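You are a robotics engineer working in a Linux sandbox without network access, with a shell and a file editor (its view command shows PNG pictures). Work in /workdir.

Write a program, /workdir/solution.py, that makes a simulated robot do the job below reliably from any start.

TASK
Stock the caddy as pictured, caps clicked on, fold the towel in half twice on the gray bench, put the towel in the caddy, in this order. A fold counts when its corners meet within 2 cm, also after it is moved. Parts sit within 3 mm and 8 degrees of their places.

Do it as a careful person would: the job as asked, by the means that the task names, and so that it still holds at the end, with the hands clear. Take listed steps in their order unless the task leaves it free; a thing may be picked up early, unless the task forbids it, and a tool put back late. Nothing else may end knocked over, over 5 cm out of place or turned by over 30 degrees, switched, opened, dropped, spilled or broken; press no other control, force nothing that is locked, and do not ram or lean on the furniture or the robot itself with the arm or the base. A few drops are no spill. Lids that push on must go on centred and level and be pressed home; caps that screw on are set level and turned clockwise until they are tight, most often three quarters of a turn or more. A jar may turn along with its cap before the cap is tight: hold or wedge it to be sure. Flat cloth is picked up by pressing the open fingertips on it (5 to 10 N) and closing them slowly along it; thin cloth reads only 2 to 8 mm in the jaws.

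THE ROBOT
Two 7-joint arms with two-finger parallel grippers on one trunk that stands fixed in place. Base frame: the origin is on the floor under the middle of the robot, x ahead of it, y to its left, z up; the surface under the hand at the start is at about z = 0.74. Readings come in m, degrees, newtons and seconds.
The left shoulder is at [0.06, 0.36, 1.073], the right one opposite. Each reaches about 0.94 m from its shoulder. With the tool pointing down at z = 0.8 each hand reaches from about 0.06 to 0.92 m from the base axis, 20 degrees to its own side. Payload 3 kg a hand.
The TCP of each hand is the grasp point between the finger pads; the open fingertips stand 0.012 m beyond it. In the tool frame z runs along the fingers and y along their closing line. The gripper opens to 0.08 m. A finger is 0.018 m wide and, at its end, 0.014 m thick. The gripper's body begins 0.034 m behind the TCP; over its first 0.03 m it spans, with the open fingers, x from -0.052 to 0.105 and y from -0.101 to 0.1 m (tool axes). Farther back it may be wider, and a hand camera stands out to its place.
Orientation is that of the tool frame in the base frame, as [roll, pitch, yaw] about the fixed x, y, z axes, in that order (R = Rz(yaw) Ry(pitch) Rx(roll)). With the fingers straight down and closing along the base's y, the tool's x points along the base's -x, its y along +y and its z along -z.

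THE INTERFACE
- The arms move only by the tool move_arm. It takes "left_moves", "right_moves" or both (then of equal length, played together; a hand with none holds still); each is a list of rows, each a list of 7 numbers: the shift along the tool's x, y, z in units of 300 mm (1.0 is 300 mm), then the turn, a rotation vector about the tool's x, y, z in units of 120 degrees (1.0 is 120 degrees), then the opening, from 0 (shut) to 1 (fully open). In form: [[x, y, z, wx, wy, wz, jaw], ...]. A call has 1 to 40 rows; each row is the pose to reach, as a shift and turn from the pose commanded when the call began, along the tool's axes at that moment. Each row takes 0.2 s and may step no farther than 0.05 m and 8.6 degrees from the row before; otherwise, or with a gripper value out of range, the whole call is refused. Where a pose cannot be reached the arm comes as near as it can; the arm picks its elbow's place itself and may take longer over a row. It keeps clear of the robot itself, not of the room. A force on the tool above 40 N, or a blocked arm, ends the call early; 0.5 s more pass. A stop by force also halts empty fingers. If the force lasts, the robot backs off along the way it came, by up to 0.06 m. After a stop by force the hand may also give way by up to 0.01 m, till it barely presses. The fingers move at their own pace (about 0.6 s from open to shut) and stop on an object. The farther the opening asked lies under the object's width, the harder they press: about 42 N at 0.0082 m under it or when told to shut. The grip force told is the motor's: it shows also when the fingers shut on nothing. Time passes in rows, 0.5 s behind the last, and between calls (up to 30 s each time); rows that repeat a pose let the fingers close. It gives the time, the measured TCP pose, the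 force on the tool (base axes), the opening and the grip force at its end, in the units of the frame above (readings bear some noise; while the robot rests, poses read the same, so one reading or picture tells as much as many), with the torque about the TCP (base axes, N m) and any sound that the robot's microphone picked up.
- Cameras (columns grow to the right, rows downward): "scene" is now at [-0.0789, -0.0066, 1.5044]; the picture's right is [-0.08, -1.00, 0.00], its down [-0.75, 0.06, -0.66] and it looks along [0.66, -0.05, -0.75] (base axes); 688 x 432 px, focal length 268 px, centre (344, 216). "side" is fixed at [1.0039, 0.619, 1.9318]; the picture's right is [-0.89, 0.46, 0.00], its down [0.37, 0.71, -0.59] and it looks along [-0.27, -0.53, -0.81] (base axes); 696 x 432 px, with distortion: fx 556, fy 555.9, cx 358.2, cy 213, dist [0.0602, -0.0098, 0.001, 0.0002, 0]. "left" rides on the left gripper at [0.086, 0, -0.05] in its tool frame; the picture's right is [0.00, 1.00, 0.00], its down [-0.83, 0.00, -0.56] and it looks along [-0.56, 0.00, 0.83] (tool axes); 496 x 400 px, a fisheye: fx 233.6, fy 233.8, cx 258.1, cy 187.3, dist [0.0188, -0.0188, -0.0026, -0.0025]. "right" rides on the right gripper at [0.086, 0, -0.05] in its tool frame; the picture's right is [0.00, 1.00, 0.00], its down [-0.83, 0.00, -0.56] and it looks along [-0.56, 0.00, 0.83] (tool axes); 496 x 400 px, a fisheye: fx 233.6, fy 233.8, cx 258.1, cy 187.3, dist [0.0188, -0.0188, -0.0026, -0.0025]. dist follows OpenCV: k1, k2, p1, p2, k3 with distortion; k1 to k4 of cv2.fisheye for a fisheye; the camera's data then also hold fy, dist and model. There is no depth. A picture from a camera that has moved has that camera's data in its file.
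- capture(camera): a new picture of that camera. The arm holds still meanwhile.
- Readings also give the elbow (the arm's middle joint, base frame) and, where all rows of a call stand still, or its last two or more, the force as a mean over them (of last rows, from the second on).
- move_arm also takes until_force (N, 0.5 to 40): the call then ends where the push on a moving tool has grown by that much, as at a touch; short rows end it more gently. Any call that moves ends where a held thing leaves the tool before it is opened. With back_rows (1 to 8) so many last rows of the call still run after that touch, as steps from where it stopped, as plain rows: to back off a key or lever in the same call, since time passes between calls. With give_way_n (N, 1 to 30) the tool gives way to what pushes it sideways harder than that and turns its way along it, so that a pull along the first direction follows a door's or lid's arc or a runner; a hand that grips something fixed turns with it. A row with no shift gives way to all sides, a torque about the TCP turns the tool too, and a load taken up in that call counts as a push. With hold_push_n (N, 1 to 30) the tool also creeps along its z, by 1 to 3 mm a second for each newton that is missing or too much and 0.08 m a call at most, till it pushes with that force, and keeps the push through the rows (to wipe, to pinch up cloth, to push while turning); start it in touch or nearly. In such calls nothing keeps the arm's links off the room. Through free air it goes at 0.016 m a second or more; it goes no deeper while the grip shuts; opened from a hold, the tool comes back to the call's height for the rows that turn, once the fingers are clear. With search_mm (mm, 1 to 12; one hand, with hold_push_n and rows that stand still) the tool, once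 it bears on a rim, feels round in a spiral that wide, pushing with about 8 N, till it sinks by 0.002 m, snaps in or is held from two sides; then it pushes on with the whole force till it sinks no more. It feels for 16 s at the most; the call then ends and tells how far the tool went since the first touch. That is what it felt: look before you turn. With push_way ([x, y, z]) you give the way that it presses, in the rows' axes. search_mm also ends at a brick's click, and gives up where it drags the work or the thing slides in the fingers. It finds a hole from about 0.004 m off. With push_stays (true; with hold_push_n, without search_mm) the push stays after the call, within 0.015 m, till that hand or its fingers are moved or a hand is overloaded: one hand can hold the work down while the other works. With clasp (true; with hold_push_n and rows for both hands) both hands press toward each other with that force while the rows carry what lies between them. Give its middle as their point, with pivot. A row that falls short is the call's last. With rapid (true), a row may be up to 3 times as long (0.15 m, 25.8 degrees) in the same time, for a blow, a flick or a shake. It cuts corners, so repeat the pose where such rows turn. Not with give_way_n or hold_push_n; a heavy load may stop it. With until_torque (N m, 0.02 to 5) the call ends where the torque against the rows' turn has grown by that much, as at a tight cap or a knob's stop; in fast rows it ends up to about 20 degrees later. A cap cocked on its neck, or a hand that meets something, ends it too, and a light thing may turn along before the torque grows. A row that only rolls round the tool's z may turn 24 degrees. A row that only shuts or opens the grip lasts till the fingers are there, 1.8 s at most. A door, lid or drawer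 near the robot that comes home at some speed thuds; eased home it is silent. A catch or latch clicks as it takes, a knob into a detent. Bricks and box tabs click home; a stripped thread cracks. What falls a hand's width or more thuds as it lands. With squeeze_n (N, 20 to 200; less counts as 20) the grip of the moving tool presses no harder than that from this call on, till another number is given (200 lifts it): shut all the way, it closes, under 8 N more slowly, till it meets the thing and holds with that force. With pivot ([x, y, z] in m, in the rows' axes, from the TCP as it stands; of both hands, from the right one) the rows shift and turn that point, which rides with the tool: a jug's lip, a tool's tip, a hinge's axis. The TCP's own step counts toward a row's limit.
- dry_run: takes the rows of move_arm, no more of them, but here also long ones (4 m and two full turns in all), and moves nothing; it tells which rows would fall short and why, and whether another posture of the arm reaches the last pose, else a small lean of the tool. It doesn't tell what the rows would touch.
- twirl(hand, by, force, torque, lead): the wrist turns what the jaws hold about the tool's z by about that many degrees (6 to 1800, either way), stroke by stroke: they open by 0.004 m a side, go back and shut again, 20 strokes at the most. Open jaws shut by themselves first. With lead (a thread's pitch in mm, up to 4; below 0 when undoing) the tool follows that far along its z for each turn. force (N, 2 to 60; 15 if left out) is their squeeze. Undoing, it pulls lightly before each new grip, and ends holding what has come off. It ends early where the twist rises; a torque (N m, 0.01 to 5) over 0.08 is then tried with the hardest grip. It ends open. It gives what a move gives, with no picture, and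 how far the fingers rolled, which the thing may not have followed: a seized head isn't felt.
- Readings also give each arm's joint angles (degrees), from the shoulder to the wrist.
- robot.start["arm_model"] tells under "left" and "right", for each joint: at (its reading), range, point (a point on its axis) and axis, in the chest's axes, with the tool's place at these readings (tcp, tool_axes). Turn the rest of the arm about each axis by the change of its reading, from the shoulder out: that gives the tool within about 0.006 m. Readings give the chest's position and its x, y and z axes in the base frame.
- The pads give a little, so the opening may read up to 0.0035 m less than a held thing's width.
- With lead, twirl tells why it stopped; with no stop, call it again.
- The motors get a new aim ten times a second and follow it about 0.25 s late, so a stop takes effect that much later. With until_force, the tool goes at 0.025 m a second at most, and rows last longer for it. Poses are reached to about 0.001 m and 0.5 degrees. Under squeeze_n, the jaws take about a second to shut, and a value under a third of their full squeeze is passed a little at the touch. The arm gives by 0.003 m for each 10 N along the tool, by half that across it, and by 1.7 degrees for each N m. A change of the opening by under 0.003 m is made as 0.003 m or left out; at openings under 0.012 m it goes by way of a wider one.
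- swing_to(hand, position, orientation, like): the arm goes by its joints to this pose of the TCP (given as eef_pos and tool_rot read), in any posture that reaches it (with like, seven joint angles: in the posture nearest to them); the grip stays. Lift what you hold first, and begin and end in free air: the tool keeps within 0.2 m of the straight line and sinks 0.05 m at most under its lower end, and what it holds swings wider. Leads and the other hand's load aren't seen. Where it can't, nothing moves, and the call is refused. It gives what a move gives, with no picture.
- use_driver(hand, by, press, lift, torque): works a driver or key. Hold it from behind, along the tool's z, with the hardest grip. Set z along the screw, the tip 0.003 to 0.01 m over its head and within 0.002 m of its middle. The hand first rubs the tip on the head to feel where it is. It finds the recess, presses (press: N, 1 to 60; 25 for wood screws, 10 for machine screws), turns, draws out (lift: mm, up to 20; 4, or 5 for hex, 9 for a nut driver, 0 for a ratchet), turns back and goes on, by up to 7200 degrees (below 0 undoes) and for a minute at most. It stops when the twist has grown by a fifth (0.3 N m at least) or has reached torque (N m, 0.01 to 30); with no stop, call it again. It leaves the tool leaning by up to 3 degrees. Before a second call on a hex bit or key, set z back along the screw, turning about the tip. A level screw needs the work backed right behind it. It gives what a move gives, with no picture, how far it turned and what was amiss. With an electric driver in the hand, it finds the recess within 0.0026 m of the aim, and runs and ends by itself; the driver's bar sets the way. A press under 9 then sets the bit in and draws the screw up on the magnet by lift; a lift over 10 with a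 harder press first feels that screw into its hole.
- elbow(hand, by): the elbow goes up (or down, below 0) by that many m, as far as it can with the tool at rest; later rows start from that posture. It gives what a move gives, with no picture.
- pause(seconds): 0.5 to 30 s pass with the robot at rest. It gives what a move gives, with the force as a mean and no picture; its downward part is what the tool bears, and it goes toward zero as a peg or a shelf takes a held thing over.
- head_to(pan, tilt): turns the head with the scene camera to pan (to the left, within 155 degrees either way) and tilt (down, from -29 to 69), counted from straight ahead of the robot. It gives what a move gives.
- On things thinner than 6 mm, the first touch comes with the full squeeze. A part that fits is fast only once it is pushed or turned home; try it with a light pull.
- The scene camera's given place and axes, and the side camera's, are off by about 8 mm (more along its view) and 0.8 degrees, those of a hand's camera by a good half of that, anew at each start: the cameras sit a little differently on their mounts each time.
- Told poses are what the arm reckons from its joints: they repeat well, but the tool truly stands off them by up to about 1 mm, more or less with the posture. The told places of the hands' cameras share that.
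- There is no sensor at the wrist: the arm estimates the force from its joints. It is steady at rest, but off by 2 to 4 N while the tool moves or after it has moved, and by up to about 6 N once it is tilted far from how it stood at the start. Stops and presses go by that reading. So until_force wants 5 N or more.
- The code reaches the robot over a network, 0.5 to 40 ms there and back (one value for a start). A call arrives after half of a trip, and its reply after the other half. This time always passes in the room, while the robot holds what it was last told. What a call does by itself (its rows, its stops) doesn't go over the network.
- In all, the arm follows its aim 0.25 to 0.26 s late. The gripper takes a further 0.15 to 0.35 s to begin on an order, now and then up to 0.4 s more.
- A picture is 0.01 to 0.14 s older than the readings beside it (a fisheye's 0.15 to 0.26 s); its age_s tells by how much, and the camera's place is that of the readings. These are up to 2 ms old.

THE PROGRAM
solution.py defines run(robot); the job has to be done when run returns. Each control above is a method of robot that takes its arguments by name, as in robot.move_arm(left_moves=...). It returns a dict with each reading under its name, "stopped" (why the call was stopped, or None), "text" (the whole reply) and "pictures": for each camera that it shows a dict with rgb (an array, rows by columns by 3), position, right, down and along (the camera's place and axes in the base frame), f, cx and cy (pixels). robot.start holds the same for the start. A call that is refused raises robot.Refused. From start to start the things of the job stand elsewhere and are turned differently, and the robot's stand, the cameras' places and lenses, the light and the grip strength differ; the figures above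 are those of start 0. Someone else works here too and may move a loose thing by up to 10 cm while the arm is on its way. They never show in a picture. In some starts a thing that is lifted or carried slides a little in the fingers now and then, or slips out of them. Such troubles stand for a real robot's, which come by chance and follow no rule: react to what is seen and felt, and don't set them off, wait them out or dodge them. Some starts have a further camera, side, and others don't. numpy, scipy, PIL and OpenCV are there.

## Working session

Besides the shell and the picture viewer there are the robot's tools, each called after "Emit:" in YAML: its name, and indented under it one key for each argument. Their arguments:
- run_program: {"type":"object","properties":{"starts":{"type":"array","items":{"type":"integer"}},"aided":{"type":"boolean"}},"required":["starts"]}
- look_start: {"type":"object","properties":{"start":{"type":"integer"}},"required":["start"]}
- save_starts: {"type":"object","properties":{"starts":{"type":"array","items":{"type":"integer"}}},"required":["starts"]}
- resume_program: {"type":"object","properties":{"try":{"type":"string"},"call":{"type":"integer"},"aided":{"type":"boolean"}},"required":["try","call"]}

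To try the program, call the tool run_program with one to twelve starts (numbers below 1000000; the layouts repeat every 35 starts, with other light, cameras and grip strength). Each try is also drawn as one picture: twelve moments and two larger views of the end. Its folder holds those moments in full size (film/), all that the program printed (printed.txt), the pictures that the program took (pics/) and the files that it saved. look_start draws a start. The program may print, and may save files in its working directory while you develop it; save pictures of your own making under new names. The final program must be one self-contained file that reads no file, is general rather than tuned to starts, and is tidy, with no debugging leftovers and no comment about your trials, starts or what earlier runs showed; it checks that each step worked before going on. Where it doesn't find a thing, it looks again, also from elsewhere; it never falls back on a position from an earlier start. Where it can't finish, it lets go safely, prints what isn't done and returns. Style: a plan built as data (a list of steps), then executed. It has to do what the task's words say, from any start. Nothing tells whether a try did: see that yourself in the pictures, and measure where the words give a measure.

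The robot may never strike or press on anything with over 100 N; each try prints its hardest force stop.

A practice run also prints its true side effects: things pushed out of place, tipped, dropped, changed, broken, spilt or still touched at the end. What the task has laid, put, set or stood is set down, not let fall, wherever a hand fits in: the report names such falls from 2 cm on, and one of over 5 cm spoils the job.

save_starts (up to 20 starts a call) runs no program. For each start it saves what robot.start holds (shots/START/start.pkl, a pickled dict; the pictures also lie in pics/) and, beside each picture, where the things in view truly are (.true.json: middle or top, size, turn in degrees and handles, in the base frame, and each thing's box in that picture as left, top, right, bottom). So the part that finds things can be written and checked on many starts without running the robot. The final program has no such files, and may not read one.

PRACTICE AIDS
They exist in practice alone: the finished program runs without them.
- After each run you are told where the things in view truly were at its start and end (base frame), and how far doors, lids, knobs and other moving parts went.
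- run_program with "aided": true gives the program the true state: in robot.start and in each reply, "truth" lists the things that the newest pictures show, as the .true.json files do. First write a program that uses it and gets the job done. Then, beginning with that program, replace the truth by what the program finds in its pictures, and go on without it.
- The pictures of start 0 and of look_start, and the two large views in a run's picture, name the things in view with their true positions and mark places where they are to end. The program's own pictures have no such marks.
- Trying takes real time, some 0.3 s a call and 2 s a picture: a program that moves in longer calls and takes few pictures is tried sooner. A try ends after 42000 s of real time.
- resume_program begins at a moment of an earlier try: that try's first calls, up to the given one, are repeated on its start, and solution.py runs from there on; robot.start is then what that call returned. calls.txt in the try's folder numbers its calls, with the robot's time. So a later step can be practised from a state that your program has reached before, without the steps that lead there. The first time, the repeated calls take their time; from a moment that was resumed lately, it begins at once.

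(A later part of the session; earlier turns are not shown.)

```bash
cd /workdir && ls . src && wc -l src/*.py && cat src/g_cloth.py
```

```text
.:
dev
log.txt
pics
runs
shots
solution.py
src
start0

src:
a_geom.py
b_camera.py
c_shapes.py
d_motion.py
e_scene.py
f_stock.py
g_cloth.py
h_plan.py
   184 src/a_geom.py
   209 src/b_camera.py
   275 src/c_shapes.py
   131 src/d_motion.py
   320 src/e_scene.py
   505 src/f_stock.py
   409 src/g_cloth.py
    44 src/h_plan.py
  2077 total


# ---------------------------------------------------------------- the towel

SHEET, STRIP, PACKET = (0.342, 0.342), (0.346, 0.166), (0.172, 0.168)
HOLD = 0.136
ONE_LAYER, TWO_LAYERS = 0.0012, 0.003


class Outline:
    """The towel from above; its corners are the near right, far right, far left and near left one along a way."""

    def __init__(self, rim, way):
        angle = cv2.minAreaRect(rim[:, :2].astype(np.float32))[2]
        along = heading(bearing(way) + wrap(angle - bearing(way), 90))
        diagonals = [a * along + b * right_of(along) for a, b in ((-1, 1), (1, 1), (1, -1), (-1, -1))]
        self.rim, self.along = rim, along
        self.corners = np.array([rim[np.argsort(rim @ diagonal)[-3:]].mean(0) for diagonal in diagonals])
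        self.middle = self.corners.mean(0)
        self.sides = np.roll(self.corners, -1, 0) - self.corners
        self.spine = level(self.sides[1] - self.sides[3])

    def off(self, points):
        """How far each point lies from the outline's straight sides."""
        return abs(np.max([(points - corner) @ right_of(unit(side))
                           for corner, side in zip(self.corners, self.sides)], 0))

    def misfit(self, size):
        """How far the towel is from a rectangle of that length and width."""
        return max(abs(norm(self.sides) - np.tile(size, 2)).max(), np.percentile(self.off(self.rim), 98))

    def fits(self, size):
        return self.misfit(size) < 0.028


def over(point, z, camera, lean=(0, 0, 0)):
    """Fingers down over a point, the camera toward one side, the wrist leaning by lean (degrees, as a vector)."""
    return pose(at_height(point, z), turn(np.cross(Z, lean), 1) @ down(bearing(-camera)))


def right_of(way):
    return np.cross(way, Z)


def by_hand(pairs):
    return {hand: [pair[hand] for pair in pairs] for hand in pairs[0]}


def on_spine(middle, z, along, lean=0):
    """Both hands on the line of the first fold, the left one ahead, their wrists leaning to its left."""
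    return {hand: over(middle + SIDE[hand] * HOLD * along, z, SIDE[hand] * along, -lean * right_of(along))
            for hand in HANDS}


def swinging(sheet, middle, along, share):
    """The hands on their way with the hanging towel, from over where it lay to where laying begins."""
    way = heading(bearing(sheet.spine) + share * (bearing(along) - bearing(sheet.spine)))
    point = sheet.middle + share * (middle + 0.129 * right_of(along) - sheet.middle)
    return on_spine(point, 0.935 - 0.01 * share, way, 35 * share ** 2)


def laying(middle, along, share):
    """The hands on their way as they draw the hanging towel out into a strip with that middle."""
    sunk = min(share / 0.81, 1)
    height = 0.925 - 0.15 * sunk + 0.07 * max(share - 1, 0)
    return on_spine(middle + (0.129 - 0.19 * share) * right_of(along), height, along, 35 - 20 * sunk)


def across_strip(edge, z, along, lean=0, apart=0.0, left_higher=0.0):
    """Both hands across the strip from a point of its open edge, their wrists leaning along it."""
    out = right_of(along)
    return {"right": over(edge - (0.024 - apart) * out, z, out, lean * along),
            "left": over(edge - (0.121 + apart) * out - 0.0075 * along, z + left_higher, -out, lean * along - 18 * out)}


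def second_fold(near, far):
    """The hands' poses, stage by stage, for laying the strip's open far corner on the near one."""
    along = level(far - near)
    start, end = far - 0.047 * along, near + 0.054 * along + 0.007 * right_of(along)
    return {
        "hover": [across_strip(far - 0.05 * along, 0.9, along, 3, apart=0.05)],
        "descend": [across_strip(far - 0.0195 * along, z, along, 3, apart) for z, apart in ((0.84, 0.015), (0.77, 0))],
        "carry": [across_strip(start + (end - start) * (1 - np.cos(np.pi * s)) / 2,
                               0.755 + 0.017 * s + 0.35 * norm(end - start) * np.sin(np.pi * s), along, -10 * s)
                  for s in np.linspace(0, 1, 17)[1:]],
        "open": [across_strip(end - 0.025 * s * along, 0.772, along, 10 * s - 10) for s in np.linspace(0, 1, 7)],
        "sweep": [across_strip(end - (0.025 + 0.05 * s) * along, 0.772 - 0.008 * min(2 * s, 1), along,
                               left_higher=0.01 * min(2 * s, 1)) for s in np.linspace(0, 1, 8)[1:]],
        "leave": [across_strip(end + ahead * along, z, along, apart=apart)
                  for ahead, z, apart in ((-0.075, 0.78, 0), (-0.04, 0.8, 0), (0.03, 0.84, 0.01), (0.12, 0.9, 0.05))]}


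class Folder(Stocker):
    """Folds the towel and lays it in the caddy."""

    def __init__(self, robot):
        super().__init__(robot)
        self.cloth = None
        self.bites = itertools.count(0.012, 0.007)

    def see_towel(self, height=0.002):
        """Takes the towel's outline from two sides, at about that height over the bench."""
        near, way = (self.scene.middle, X) if self.cloth is None else (self.cloth.middle, self.cloth.along)
        for yaws in (45, 135), (0, 90, 170):
            views = [self.unhidden(self.look_at("right", at_height(near, BENCH), yaw, 22, 0.3)) for yaw in yaws]
            rim = np.vstack([view.on_plane(view.outline("orange")[0], BENCH + height) for view in views])
            if len(rim) > 200:
                self.cloth = Outline(rim, way)
                if norm((self.cloth.middle - near)[:2]) < 0.05:
                    return self.cloth
                near = self.cloth.middle
        raise Trouble("the towel is not in sight")

    def expect(self, middle, along):
        self.cloth.middle, self.cloth.along = middle, along

    def approach(self, goals, jaw, slack):
        """Brings the hands over the towel and makes sure that it still lies where it was seen, within the slack."""
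        self.go(goals, jaw)
        view = self.unhidden(self.body.look("right"))
        rim = view.on_plane(view.outline("orange")[0], self.cloth.middle[2])
        if len(rim) < 20 or np.percentile(self.cloth.off(rim[norm(rim - view.eye) < 0.3]), 80) > slack:
            raise Trouble("the towel is not where it was")

    def run(self, pairs, step):
        """Takes the hands through the poses; where an arm falls a little short, they go on with the next."""
        while pairs:
            stopped = self.body.move(by_hand(pairs), step=step)
            gaps = [max(norm((self.body.tcp(hand) - goal)[:3, 3]) for hand, goal in pair.items()) for pair in pairs]
            if stopped or min(gaps) > 0.035:
                raise Trouble(stopped or "the hands fall short")
            pairs = pairs[np.argmin(gaps) + 1:]

    def touch_down(self, hand):
        """Lowers the fingertips onto the towel; a touch that is felt too high up has to be felt again."""
        for _ in range(4):
            tool = self.body.tcp(hand)
            if not self.body.move({hand: shifted(tool, (BENCH + 0.002 - tool[2, 3]) * Z)}, step=0.002, until_force=5):
                break
            tip = self.body.tcp(hand)[:3, 3]
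            if tip[2] - self.scene.ground(tip) < 0.0195 or tool[2, 3] - tip[2] < 0.002:
                return
        raise Trouble(f"the {hand} hand does not feel the towel")

    def pinch(self, force, drift=np.zeros(3)):
        """Shuts both hands slowly along the cloth; with a drift, one finger stays put and the other comes that way."""
        body = self.body
        opening = body.jaw["left"]
        jaws = [*np.linspace(opening, 0.012, 12)[1:], 0, 0, 0, 0]
        ways = [drift * (opening - max(jaw, 0.003)) / 2 for jaw in [opening] + jaws[:-1]]
        paths = {hand: [shifted(body.tcp(hand), way) for way in ways] for hand in HANDS}
        if body.play(paths, jaws, hold_push_n=force, squeeze_n=200):
            body.move({hand: pose(at_height(path[-1][:3, 3], body.tcp(hand)[2, 3]), path[-1][:3, :3])
                       for hand, path in paths.items()}, jaw=0, rows=4, hold_push_n=force)

    def check_pinch(self, hands, least):
        if min(self.body.width(hand) for hand in hands) < least:
            raise Trouble("the towel is not in the grip")

    def press(self, hand, tool, force, jaw, rows):
        """Presses the fingertips on the towel, straight under the tool's pose."""
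        self.make_way(hand)
        self.go({hand: tool}, jaw)
        self.touch_down(hand)
        self.body.move({hand: self.body.tcp(hand)}, rows=rows, hold_push_n=force)

    def slide(self, start, goal, angle, jaw, stances):
        """Slides the towel under the fingertips from a point to the goal, and turns it by the angle.

        Each stance is a hand, and by how many degrees its wrist may lean toward the shoulder."""
        body, scene, options = self.body, self.scene, []
        for hand, lean in stances:
            inward = level(body.arms[hand].base - start)
            paths = np.array([[over(start + (goal - start) * s, BENCH + 0.018, heading(yaw + angle * s), lean * inward)
                               for s in np.linspace(0, 1, 5)] for yaw in range(0, 360, 10)])
            room, q = scene.room(hand, paths.reshape(-1, 4, 4))
            roll = body.arms[hand].roll(q).reshape(-1, 5)
            gap = gap_to(hand_parts(0, OPEN)[3:], paths.reshape(-1, 4, 4), scene.obstacles())
            ease = (np.clip(room, None, np.minimum(1500 * gap, 25)).reshape(-1, 5).min(1) - abs(roll).max(1) / 10
                    - 100 * (abs(np.diff(roll)).max(1) > 120) - lean / 2)
            options.append((ease.max(), hand, paths[ease.argmax()]))
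        _, hand, path = max(options, key=lambda option: option[0])
        self.press(hand, shifted(path[0], 0.03 * Z), 5.5, jaw, 3)
        path[:, 2, 3] = body.tcp(hand)[2, 3]
        body.move({hand: path[1:]}, rows=max(3, abs(angle) / 20), step=0.01, hold_push_n=5.5)
        body.shift([hand], 0.07 * Z, step=0.015)

    def slide_packet(self, goal, angle):
        self.slide(self.cloth.middle, goal, angle, OPEN, [("right", 0)])
        self.expect(goal, turn(Z, angle) @ self.cloth.along)

    def spread(self):
        """Draws the towel out by its corners till it lies flat, about where it lay at first."""
        diagonals = np.array([(-1, -1, 0), (1, -1, 0), (1, 1, 0), (-1, 1, 0)])
        for slack in np.linspace(0.007, 0.018, 9):
            sheet = self.see_towel()
            ways = (self.scene.middle + diagonals * SHEET[0] / 2 - sheet.corners) * (1, 1, 0)
            flat = norm(sheet.sides).min() > SHEET[0] - slack and sheet.misfit(SHEET) < 0.009 + slack
            if flat and norm(ways).max() < 0.05 and ways[:, 0].max() < 0.03:
                return sheet
            corner = np.argmax(np.sum(ways * diagonals, 1))
            start = sheet.corners[corner] + 0.045 * level(sheet.middle - sheet.corners[corner])
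            self.slide(start, start + ways[corner] + 0.003 * diagonals[corner], 0, 0, itertools.product(HANDS, (0, 20)))
        raise Trouble("the towel does not lie flat")

    def strip_place(self):
        """Where the strip is best laid, and along which way, for both folds to be in reach and clear of everything."""
        scene, sheet = self.scene, self.cloth
        options = [(scene.middle + (x, y, 0), heading(angle)) for angle in range(-5, 36, 5)
                   for x in np.arange(-0.07, 0.041, 0.01) for y in np.arange(0, 0.121, 0.02)]
        points = scene.obstacles()
        feet, tall = spatial.cKDTree(points[:, :2]), points[:, 2] > BOARD_TOP + 0.002

        def first_fold(middle, along):
            return [swinging(sheet, middle, along, share) for share in (0.75, 1)] + [laying(middle, along, 1.15)]

        def can_fold_again(edge, along):
            stages = second_fold(edge - 0.175 * along, edge + 0.175 * along)
            way = stages["hover"] + stages["descend"] + stages["carry"] + stages["sweep"][-1:]
            return self.body.could_follow(by_hand(way))

        pairs, costs = [], []
        for middle, along in options:
            out = right_of(along)
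            pairs += first_fold(middle, along) + [
                across_strip(middle + 0.083 * out + ahead * along, z, along, lean)
                for ahead, z, lean in ((0.157, 0.757, 3), (0.12, 0.758, 0), (-0.12, 0.772, -10), (-0.195, 0.764, 0))]
            swept = middle + 0.02 * out + subdivided(rectangle(0.35, 0.21), 0.01) @ [along, out]
            closed, opened = (scene.middle[0] - 0.212 - (middle - 0.172 * along + side * out)[0]
                              for side in (-0.083, 0.083))
            cramp = ramp(norm((pairs[-1]["right"][:3, 3] - scene.arms["right"].base)[:2]), 0.3, 0.22)
            costs.append(5 * ramp(feet.query(swept[:, :2])[0].min(), 0.03, 0.005) ** 2 + (max(closed, 0) / 0.035) ** 2
                         + 8 * ramp(opened, -0.015, 0.015) ** 2 + cramp + abs(bearing(along) - 5) / 40)
        for hand, tools in by_hand(pairs).items():
            tools = np.array(tools)
            gaps = [gap_to(hand_parts(0, 0.075), tools, points[part]) for part in (tall, ~tall)]
            room, behind, gap, low_gap = np.reshape([scene.room(hand, tools)[0], scene.leaflet_room(tools), *gaps],
                                                    (4, len(options), -1)).min(2)
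            costs = costs + (2 * ramp(room, 20, 0) ** 2 + np.maximum(-room, 0) / 5 + 10 * ramp(gap, 0.025, 0) ** 2
                             + 5 * ramp(low_gap, 0.01, 0.004) + np.maximum(0.012 - behind, 0) * 500)
        taking = [on_spine(sheet.middle, BENCH + 0.015, sheet.spine)]
        for errors in [0.014 * heading(angle) for angle in range(225, 585, 90)] + [0], [0]:
            for middle, along in (options[i] for i in np.argsort(costs)[:60]):
                if (all(can_fold_again(middle + 0.083 * right_of(along) + error, along) for error in errors)
                        and self.body.could_follow(by_hand(taking + first_fold(middle, along)))):
                    return middle, along
        return options[np.argmin(costs)]

    def fold_once(self):
        """Lifts the towel by its middle line, so that it hangs in half, and draws it out into a strip."""
        if self.cloth is not None and self.cloth.fits(STRIP):
            return
        sheet = self.spread()
        for hand in HANDS:
            self.park(hand)
        middle, along = self.strip_place()
        self.approach(on_spine(sheet.middle, BENCH + 0.1, sheet.spine), 0.045, 0.015)
        self.run([on_spine(sheet.middle, BENCH + 0.022, sheet.spine)], 0.02)
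        for hand in HANDS:
            self.touch_down(hand)
        self.pinch(6)
        self.check_pinch(HANDS, ONE_LAYER)
        self.run([swinging(sheet, middle, along, 0)], 0.02)
        self.check_pinch(HANDS, ONE_LAYER)
        self.run([swinging(sheet, middle, along, s) for s in np.linspace(0, 1, 9)[1:]], 0.02)
        self.expect(middle, along)
        self.run([laying(middle, along, s) for s in np.linspace(0, 1, 13)[1:]], 0.025)
        self.body.play(by_hand([laying(middle, along, s) for s in np.linspace(1, 1.16, 7)[1:]]),
                       np.linspace(0, OPEN, 7)[1:])
        self.run([on_spine(middle - 0.1 * right_of(along), 0.855, along)], 0.02)
        if not self.see_towel(0.004).fits(STRIP):
            raise Trouble("the towel is not folded in half")

    def creep(self, corner, along):
        """How far the strip's end by this corner has moved along since the outline was taken."""
        view, ends = self.body.look("right"), []
        for rim in self.cloth.rim, view.on_plane(view.outline("orange")[0], self.cloth.middle[2]):
            ahead, inward = (rim - corner) @ along, (corner - rim) @ right_of(along)
            ends.append(ahead[(abs(ahead) < 0.03) & (abs(inward - 0.02) < 0.015)])
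        return np.median(ends[1]) - np.median(ends[0]) if min(map(len, ends)) > 5 else 0.0

    def fold_again(self):
        """Pinches up the strip's far end with both hands and lays it on the near end."""
        body, strip = self.body, self.cloth
        if strip.fits(PACKET):
            return
        if not strip.fits(STRIP):
            raise Trouble("the towel does not lie folded in half")
        near, far = strip.corners[:2]
        along, stages = level(far - near), second_fold(near, far)
        for hand in HANDS:
            self.park(hand)
        self.approach(stages["hover"][0], 0.058, 0.02)
        self.run(stages["descend"], 0.011)
        self.note_('=before')
        for hand in HANDS:
            self.touch_down(hand)
        self.pinch(10, -along)
        self.note_('pinch')
        self.check_pinch(HANDS, TWO_LAYERS)
        self.run(stages["carry"][:10], 0.02)
        near = near + along * self.creep(near, along)
        self.note_('mid')
        stages = second_fold(near, far)
        self.run(stages["carry"][10:], 0.02)
        self.expect(near + 0.085 * (along - right_of(along)), along)
        self.note_('held')
        body.play(by_hand(stages["open"]), [*np.linspace(0, 0.05, 7)[1:], 0.05])
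        self.note_('open')
        body.play(by_hand(stages["sweep"]), [0.05] * len(stages["sweep"]))
        self.run(stages["leave"], 0.03)
        self.note_('swept')
        if not self.see_towel(0.007).fits(PACKET):
            raise Trouble("the towel is not folded in four")

    def smooth(self):
        """Strokes the top layer out toward the open corner, and presses that flat."""
        corner, along = self.cloth.corners[0], self.cloth.along
        out = right_of(along)
        self.make_way("right")
        self.go({"right": over(corner + 0.11 * along - 0.025 * out, BENCH + 0.045, out)}, 0)
        for z in 0.762, 0.7595:
            self.run([{"right": over(corner + ahead * along - 0.025 * out, height, out)}
                      for ahead, height in ((0.11, 0.785), (0.1, z), (0.0, z), (0.0, 0.785))], 0.012)
            self.note_('iron')
        self.press("right", over(corner + 0.01 * along - 0.016 * out, BENCH + 0.045, out), 10, 0, 5)
        self.body.shift(["right"], 0.06 * Z, step=0.02)
        self.see_towel(0.006)
        self.note_('flap')

    def bay(self):
        """The middle of the caddy's bay, and the caddy's way ahead and to the right."""
        ahead = level(self.scene.caddy.place[:3, 0])
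        return apply(self.scene.caddy.place, BAY), ahead, right_of(ahead)

    def in_bay(self):
        return np.all(abs(apply(inverse(self.scene.caddy.place), self.cloth.corners) - BAY)[:, :2] < BAY_SIZE / 2)

    def line_up(self):
        """Slides the folded towel next to the caddy, with its closed corner ahead."""
        bay, _, inward = self.bay()
        for attempt in range(3):
            goal = bay - 0.26 * inward
            angle = 60 - (bearing(self.cloth.corners[2] - self.cloth.middle) - bearing(inward) + 60) % 360
            if norm((self.cloth.middle - goal)[:2]) < 0.02 and abs(angle) < 12:
                return
            self.slide_packet(goal, angle)
            self.see_towel(0.006)
            self.note_('slid')
        raise Trouble("the towel does not slide to the caddy")

    def draw_in(self):
        """Draws the folded towel by its closed corner over the caddy's rim; each new try takes more of the corner."""
        body, rim = self.body, self.cloth.rim
        bay, ahead, inward = self.bay()
        if norm((self.cloth.middle - bay)[:2]) < 0.05:
            return
        depth = (rim - bay) @ inward
        chord = (rim[abs(depth - depth.max() + 0.02) < 0.004] - bay) @ ahead
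        line = bay + ahead * (chord.min() + chord.max()) / 2
        grip = line + (np.sort(depth)[-3] - next(self.bites)) * inward
        self.approach({"right": over(grip, BENCH + 0.08, inward)}, OPEN, 0.04)
        self.run([{"right": over(grip, BENCH + 0.035, inward)}], 0.02)
        self.touch_down("right")
        jaws = [*np.linspace(OPEN, 0.012, 8), 0, 0, 0, 0]
        body.play({"right": [shifted(body.tcp("right"), 0.0008 * Z)] * len(jaws)}, jaws, squeeze_n=200)
        self.check_pinch(["right"], ONE_LAYER)
        self.note_('grip')
        last = bay + 0.08 * inward + 0.04 * ahead
        path = [(grip + 0.015 * inward, 0.795, 0), (line - 0.03 * inward, 0.795, 10),
                (0.4 * (line - 0.03 * inward) + 0.6 * last, 0.795, 20)]
        path = [stage for stage in path if (stage[0] - grip) @ inward > 0] + [(last, 0.772, 20)]
        self.run([{"right": over(point, z, turn(Z, yaw) @ inward, 15 * turn(Z, yaw) @ inward)}
                  for point, z, yaw in path], 0.012)
        self.note_('in')
        body.move({"right": body.tcp("right")}, jaw=0.06, rows=4)
        body.move({"right": over(last, 0.86, turn(Z, 20) @ inward)}, step=0.015)
        self.expect(bay, turn(Z, 20) @ self.cloth.along)
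        self.see_towel(0.014)
        self.note_('rel')
        if norm((self.cloth.middle - bay)[:2]) > 0.05:
            raise Trouble("the towel has not come along")

    def square_up(self):
        """Turns and slides the towel till it lies flat within the bay."""
        bay, ahead, _ = self.bay()
        self.slide_packet(bay, wrap(bearing(ahead) - bearing(self.cloth.along) - 15, 90) + 15)
        self.see_towel(0.012)
        self.note_('END')
        if not (self.cloth.fits(PACKET) and self.in_bay()):
            raise Trouble("the towel does not lie folded in the bay")

    def free_hands(self):
        """Lays down any cloth in the fingers, too."""
        body = self.body
        hands = [hand for hand in HANDS if self.cloth is not None and body.jaw[hand] < 0.01]
        if hands:
            body.shift(hands, Z * min(BENCH + 0.04 - min(body.tcp(hand)[2, 3] for hand in hands), 0), step=0.01)
            body.shift(hands, np.zeros(3), jaw=0.058, rows=4)
        super().free_hands()

    def look_again(self):
        if self.cloth is None:
            super().look_again()
        else:
            self.see_towel(0.005)

    def note_(self, tag):
        pass
```

```bash
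cd /workdir && cat src/h_plan.py && cat dev/final.sh dev/full.sh dev/mk2.sh
```

```text
# ---------------------------------------------------------------- the job

PLAN = [
    ("find the work", Folder.find_towel),
    ("look the bench over", Folder.survey),
    ("stock the polish bottle", Folder.stock, "polish bottle"),
    ("stock the cleaner bottle", Folder.stock, "cleaner bottle"),
    ("cap the polish bottle", Folder.stock, "first cap", "polish bottle"),
    ("cap the cleaner bottle", Folder.stock, "second cap", "cleaner bottle"),
    ("stock the red block", Folder.stock, "red block"),
    ("stock the blue block", Folder.stock, "blue block"),
    ("fold the towel in half", Folder.fold_once),
    ("fold it in half again", Folder.fold_again),
    ("find the caddy again", Folder.find_caddy),
    ("slide the towel next to the caddy", Folder.line_up),
    ("stroke it flat", Folder.smooth),
    ("line it up with the caddy", Folder.line_up),
    ("draw it into the caddy", Folder.draw_in),
    ("lay it flat in the bay", Folder.square_up),
]
TRIES = 4


def carry_out(worker, what, step, *arguments):
    """Tries a step, each time after the first with free hands and a new look; tells whether it is done."""
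    for attempt in range(TRIES):
        try:
            if attempt:
                worker.free_hands()
                worker.look_again()
            step(worker, *arguments)
            return True
        except (Trouble, worker.body.robot.Refused) as trouble:
            print(f"{what}: {trouble}")
    return False


def run(robot):
    worker = Folder(robot)
    undone = list(itertools.dropwhile(lambda step: carry_out(worker, *step), PLAN))
    worker.free_hands()
    print("Not done: " + ", ".join(step[0] for step in undone) if undone else "Done.")
#!/bin/bash
# builds the final solution.py
cd /workdir
python - <<'P'
import glob,re,ast
s=''.join(open(f).read() for f in sorted(glob.glob('src/*.py')))
s=s.replace('\n    def note_(self, tag):\n        pass\n','')
s=re.sub(r"\n *self\.note_\([^\n]*\)",'',s)
assert 'note_' not in s
ast.parse(s); open('solution.py','w').write(s)
print(len(s.split('\n')),'lines; longest',max(map(len,s.split('\n'))))
P
/workdir/dev/mk2.sh <<'F'
def trial(r): _run(r)
F
#!/bin/bash
# builds solution.py from src + dev harness + stdin (def trial(robot))
cd /workdir; cat src/*.py dev/spy.py > solution.py; cat >> solution.py
cat >> solution.py <<'F'
def run(robot):
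    spy=Spy(robot); SPY.append(spy); t=time.process_time()
    try: trial(spy)
    except Exception: log(traceback.format_exc()[-900:])
    log('R',start_no(),*REC); log('END calls',len(spy.calls),'cpu %.0f'%(time.process_time()-t)); spy.save()
F
python -c "import ast;ast.parse(open('/workdir/solution.py').read())"
```

```bash
cd /workdir && cat src/d_motion.py && sed -n 1,184p src/a_geom.py
```

```text
# ---------------------------------------------------------------- motion

class Trouble(Exception):
    """A step cannot go on as planned."""


class Body:
    """Both arms, driven by poses in the base frame and openings in metres."""

    def __init__(self, robot):
        self.robot = robot
        self.reply = robot.start
        self.arms = {h: Arm(robot.start, h) for h in HANDS}
        self.jaw = {h: min(self.width(h), OPEN) for h in HANDS}
        self.mount = {h: np.zeros(6) for h in HANDS}
        self.clicked = False

    def tcp(self, hand):
        rot = Rotation.from_euler("xyz", self.reply[hand + "_tool_rot"], degrees=True)
        return pose(self.reply[hand + "_eef_pos"], rot.as_matrix())

    def joints(self, hand):
        return np.radians(self.reply[hand + "_joint angles"])

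    def width(self, hand):
        return self.reply[hand + "_gripper_width"]

    def force(self, hand):
        return np.array(self.reply[hand + "_force"])

    def rows(self, hand, path, jaws):
        steps = inverse(self.tcp(hand)) @ np.array(path)
        spins = Rotation.from_matrix(steps[:, :3, :3]).as_rotvec(degrees=True)
        return np.column_stack([steps[:, :3, 3] / 0.3, spins / 120, np.clip(jaws, 0, OPEN) / OPEN]).tolist()

    def play(self, paths, jaws, **options):
        """Runs one row for each pose, till one falls short; tells why it was stopped, if it was."""
        for first in range(0, len(jaws), 40):
            part, moves = slice(first, first + 40), {}
            for hand, path in paths.items():
                grip = [self.jaw[hand] if j is None else j for j in jaws[part]]
                moves[hand + "_moves"] = self.rows(hand, path[part], grip)
                self.jaw[hand] = grip[-1]
            self.reply = self.robot.move_arm(**moves, **options)
            self.clicked |= "snap" in self.reply.get("heard", "")
            if self.reply["stopped"] or "out of reach" in self.reply["text"]:
                break
        return self.reply["stopped"]

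    def could_follow(self, paths):
        """Whether the hands could travel to their paths and follow them together."""
        paths = {hand: self.route(hand, path[0], 0.95)[1:] + path[1:] for hand, path in paths.items()}
        moves = {hand + "_moves": self.rows(hand, path, [0.06] * len(path)) for hand, path in paths.items()}
        return "fall short" not in self.robot.dry_run(**moves)["text"]

    def move(self, goals, jaw=None, step=0.04, rows=1, **options):
        """Takes each hand through its pose or poses, the hands in step."""
        legs = {h: [self.tcp(h), *np.reshape(g, (-1, 4, 4))] for h, g in goals.items()}
        paths = {h: [] for h in goals}
        for ends in zip(*(zip(leg, leg[1:]) for leg in legs.values())):
            count = max(max(norm(b[:3, 3] - a[:3, 3]) / step, (a[2, 3] - b[2, 3]) / 0.022,
                            angle_between(a, b) / 7.5, rows) for a, b in ends)
            for hand, (a, b) in zip(goals, ends):
                paths[hand] += [blend(a, b, s) for s in np.linspace(0, 1, int(np.ceil(count)) + 1)[1:]]
        return self.play(paths, [jaw] * len(paths[hand]), **options)

    def shift(self, hands, by, **options):
        return self.move({h: shifted(self.tcp(h), by) for h in hands}, **options)

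    def route(self, hand, goal, height):
        """Up to the height, across and down, turning the way that the joints would."""
        arm, start, now = self.arms[hand], self.tcp(hand), self.joints(hand)
        a, b = (at_height(t[:3, 3], max(t[2, 3], height)) for t in (start, goal))
        shares = np.linspace(0, 1, 4)
        rots = arm.forward(now + shares[:, None] * (arm.solve(goal)[0] - now))[0]
        rots[0], rots[-1] = start[:3, :3], goal[:3, :3]
        return [arm.eased(pose(a + (b - a) * s, rot)) for s, rot in zip(shares, rots)] + [goal]

    def travel(self, goals, height=0.0, jaw=None):
        """A move through free air that has to arrive."""
        stopped = self.move({h: self.route(h, g, height) for h, g in goals.items()}, jaw)
        if stopped:
            raise Trouble(stopped)
        for hand, goal in goals.items():
            if not self.is_at(hand, goal):
                self.unwind(hand, goal)

    def is_at(self, hand, goal):
        return norm(self.tcp(hand)[:3, 3] - goal[:3, 3]) < 0.008 and angle_between(self.tcp(hand), goal) < 3

    def rise(self, hand, height):
        """Raises the hand; where it does not get there, it first turns the wrist's joints off their ends."""
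        arm = self.arms[hand]
        for margin in 0, 0.3, 0.3:
            place, q = self.tcp(hand)[:3, 3], self.joints(hand)
            if place[2] < height - 0.01:
                q[4:] = np.clip(q, arm.low + margin, arm.high - margin)[4:]
                rot = arm.forward(q[None])[0][0]
                path = [pose(place + 0.01 * Z, rot), arm.eased(pose(at_height(place, height), rot))]
                self.move({hand: path}, step=0.025)

    def twist(self, hand):
        """By how many degrees the shoulder is off the plain elbow-up posture."""
        return np.degrees(abs(self.joints(hand) - self.arms[hand].solve(self.tcp(hand))[0][0])[:3].max())

    def unwind(self, hand, goal):
        """Reaches the goal from above by a swing into an elbow-up posture."""
        self.rise(hand, 0.97)
        high = self.arms[hand].eased(shifted(goal, Z * max(0.97 - goal[2, 3], 0)))
        try:
            self.reply = self.robot.swing_to(
                hand=hand, position=high[:3, 3].tolist(), like=np.degrees(self.arms[hand].solve(high)[0][0]).tolist(),
                orientation=Rotation.from_matrix(goal[:3, :3]).as_euler("xyz", degrees=True).tolist())
        except self.robot.Refused as refusal:
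            raise Trouble(f"the {hand} hand cannot get there: {refusal}") from None
        forearm = self.arms[hand].forward(self.joints(hand)[None])[3][0, 3:5]
        if forearm[:, 2].min() - high[2, 3] + goal[2, 3] < BENCH + 0.12:
            raise Trouble(f"the {hand} forearm would come down on the bench")
        if self.move({hand: goal}) or not self.is_at(hand, goal):
            raise Trouble(f"the {hand} hand fell short")

    def rest(self):
        self.reply = self.robot.pause(seconds=0.5)

    def look(self, hand):
        """A picture of the hand's camera, taken once the arm has come to rest."""
        self.rest()
        picture = self.robot.capture(camera=hand)["pictures"][hand]
        return View(picture, hand, self.tcp(hand), self.width(hand)).corrected(self.mount[hand])
"""Stock the caddy, fold the towel in half twice on the bench and lay it in the caddy."""
import copy
import dataclasses
import itertools

import cv2
import numpy as np
from scipy import ndimage, optimize, spatial
from scipy.spatial.transform import Rotation

X, Y, Z = np.eye(3)
HANDS = ("left", "right")
OTHER = {"left": "right", "right": "left"}
SIDE = {"left": 1, "right": -1}
BENCH = 0.74
OPEN = 0.08


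# ---------------------------------------------------------------- geometry

def ramp(value, zero, one):
    return np.clip((value - zero) / (one - zero), 0, 1)


def unit(v):
    v = np.asarray(v, float)
    return v / np.linalg.norm(v, axis=-1, keepdims=True)


def norm(v):
    return np.linalg.norm(v, axis=-1)


def level(v):
    """The horizontal unit vector along v."""
    return unit([v[0], v[1], 0.0])


def at_height(p, z):
    return np.array([p[0], p[1], z])


def turn(axis, degrees):
    return Rotation.from_rotvec(np.asarray(axis, float) * degrees, degrees=True).as_matrix()


def heading(degrees):
    return np.array([np.cos(np.radians(degrees)), np.sin(np.radians(degrees)), 0.0])


def bearing(v):
    return np.degrees(np.arctan2(v[1], v[0]))


def wrap(degrees, period=360.0):
    return (degrees + period / 2) % period - period / 2


def pose(p, rot):
    t = np.eye(4)
    t[:3, :3], t[:3, 3] = rot, p
    return t


def spun(axis, degrees):
    return pose((0, 0, 0), turn(axis, degrees))


def tilt_of(t):
    return np.degrees(np.arccos(np.clip(t[..., 2, 2], -1, 1)))


def shifted(t, by):
    return pose(t[:3, 3] + by, t[:3, :3])


def inverse(t):
    return pose(-t[:3, :3].T @ t[:3, 3], t[:3, :3].T)


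def apply(t, points):
    return np.asarray(points) @ t[:3, :3].T + t[:3, 3]


def down(yaw=0.0, tilt=0.0):
    """Fingers down. At yaw 0 they close along y, the camera on the robot's side; tilt raises the camera."""
    return turn(Z, yaw) @ np.diag([-1.0, 1.0, -1.0]) @ turn(Y, tilt)


def angle_between(a, b):
    return np.degrees(Rotation.from_matrix(a[:3, :3].T @ b[:3, :3]).magnitude())


def blend(a, b, s):
    spin = Rotation.from_matrix(a[:3, :3].T @ b[:3, :3]).as_rotvec()
    return pose(a[:3, 3] + (b[:3, 3] - a[:3, 3]) * s, a[:3, :3] @ Rotation.from_rotvec(spin * s).as_matrix())


class Arm:
    """Kinematics of one arm, for many postures at once; angles in radians."""

    def __init__(self, start, hand):
        model = start["arm_model"][hand]
        chest = pose(start["chest position"], np.array(start["chest axes"]).T)
        self.hand = hand
        self.zero = np.radians(model["at"])
        self.low, self.high = np.radians(model["range"]).T
        self.points = apply(chest, model["point"])
        self.axes = unit(np.array(model["axis"]) @ chest[:3, :3].T)
        self.tool = chest @ pose(model["tcp"], np.array(model["tool_axes"]).T)
        self.cross = np.array([np.cross(np.eye(3), a) for a in self.axes])
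        self.base = self.points[0]

    def forward(self, q):
        """Tool rotations and places, and each joint's axis and point."""
        d = q - self.zero
        rot, pos = np.tile(np.eye(3), (len(q), 1, 1)), np.zeros((len(q), 3))
        axes, points = [], []
        for i, k in enumerate(self.cross):
            axes.append(rot @ self.axes[i])
            points.append(rot @ self.points[i] + pos)
            step = np.eye(3) + np.sin(d[:, i, None, None]) * k + (1 - np.cos(d[:, i, None, None])) * (k @ k)
            rot = rot @ step
            pos = points[-1] - rot @ self.points[i]
        return rot @ self.tool[:3, :3], rot @ self.tool[:3, 3] + pos, np.stack(axes, 1), np.stack(points, 1)

    def roll(self, q):
        """By how many degrees the last joint is off the middle of its range."""
        return np.degrees(q[:, 6] - (self.low[6] + self.high[6]) / 2)

    def wrist(self, tools):
        """The way from the shoulder to the wrist, on the tool's axis."""
        return tools[..., :3, 3] - 0.2 * tools[..., :3, 2] - self.base

    def cramped(self, targets):
        """From 0 to 1: how near the shoulder the wrist has to be, so that the elbow swings inward."""
        return ramp(norm(self.wrist(targets)), 0.37, 0.32)

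    def seed(self, targets):
        """Elbow-up postures that face the targets, with the last joint turned to suit."""
        wrist, inward = self.wrist(targets), -SIDE[self.hand]
        swing = np.outer(self.cramped(targets), [-55 * inward, -70, 75 * inward, 55, 65 * inward, 0, 0])
        q = np.radians([0.0, 25, 0, 110, 0, 45, 0] + swing)
        q[:, 0] += np.arctan2(wrist[:, 1], wrist[:, 0]) * self.axes[0, 2]
        rot, _, axes, _ = self.forward(q)
        want, have, spin = targets[:, :3, 0], rot[:, :, 0], axes[:, 6]
        roll = np.arctan2(np.sum(np.cross(have, want) * spin, 1), np.sum(have * want, 1))
        middle = (self.low[6] + self.high[6]) / 2
        q[:, 6] = wrap(roll - middle, 2 * np.pi) + middle
        return q

    def solve(self, targets, q=None, rounds=30):
        """Elbow-up postures for the targets, and the room (degrees) each leaves to the joints' ends."""
        targets = np.asarray(targets).reshape(-1, 4, 4)
        q = self.seed(targets) if q is None else np.array(np.broadcast_to(q, (len(targets), 7)))
        cramped = self.cramped(targets)
        for i in range(rounds + 1):
            rot, pos, axes, points = self.forward(q)
            spin = Rotation.from_matrix(targets[:, :3, :3] @ rot.transpose(0, 2, 1)).as_rotvec()
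            error = np.hstack([targets[:, :3, 3] - pos, 0.3 * spin])
            if i == rounds:
                break
            jac = np.concatenate([np.cross(axes, pos[:, None] - points), 0.3 * axes], 2).transpose(0, 2, 1)
            jt = jac.transpose(0, 2, 1)
            inv = jt @ np.linalg.inv(jac @ jt + 2e-4 * np.eye(6))
            wish = np.zeros_like(q)
            if i < rounds - 6:
                wish[:, 2] = -0.5 * q[:, 2] * (1 - cramped)
                wish[:, 4] = (-1.3 * SIDE[self.hand] - q[:, 4]) * cramped
            step = wish + (inv @ (error - (jac @ wish[..., None])[..., 0])[..., None])[..., 0]
            q = q + step * np.minimum(1, 0.4 / (np.abs(step).max(1, keepdims=True) + 1e-9))
        room = np.minimum(q - self.low, self.high - q)
        room[:, 3] = np.minimum(2 * room[:, 3], q[:, 3] - np.radians(30))
        return q, np.where(norm(error) < 0.001, np.degrees(room.min(1)), -1000 * norm(error))

    def eased(self, tool):
        """The pose, brought toward the shoulder or away from it till the arm neither stretches nor folds."""
        reach = norm(self.wrist(tool))
        inward = level(self.base - tool[:3, 3])
        if reach < 0.68:
            return shifted(tool, inward * min(reach - 0.3, 0))
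        tools = np.array([shifted(tool, inward * by) for by in np.arange(0, 0.2, 0.01)])
        q, room = self.solve(tools, rounds=15)
        return tools[np.argmax((q[:, 3] > np.radians(38)) & (room > -1))]
```

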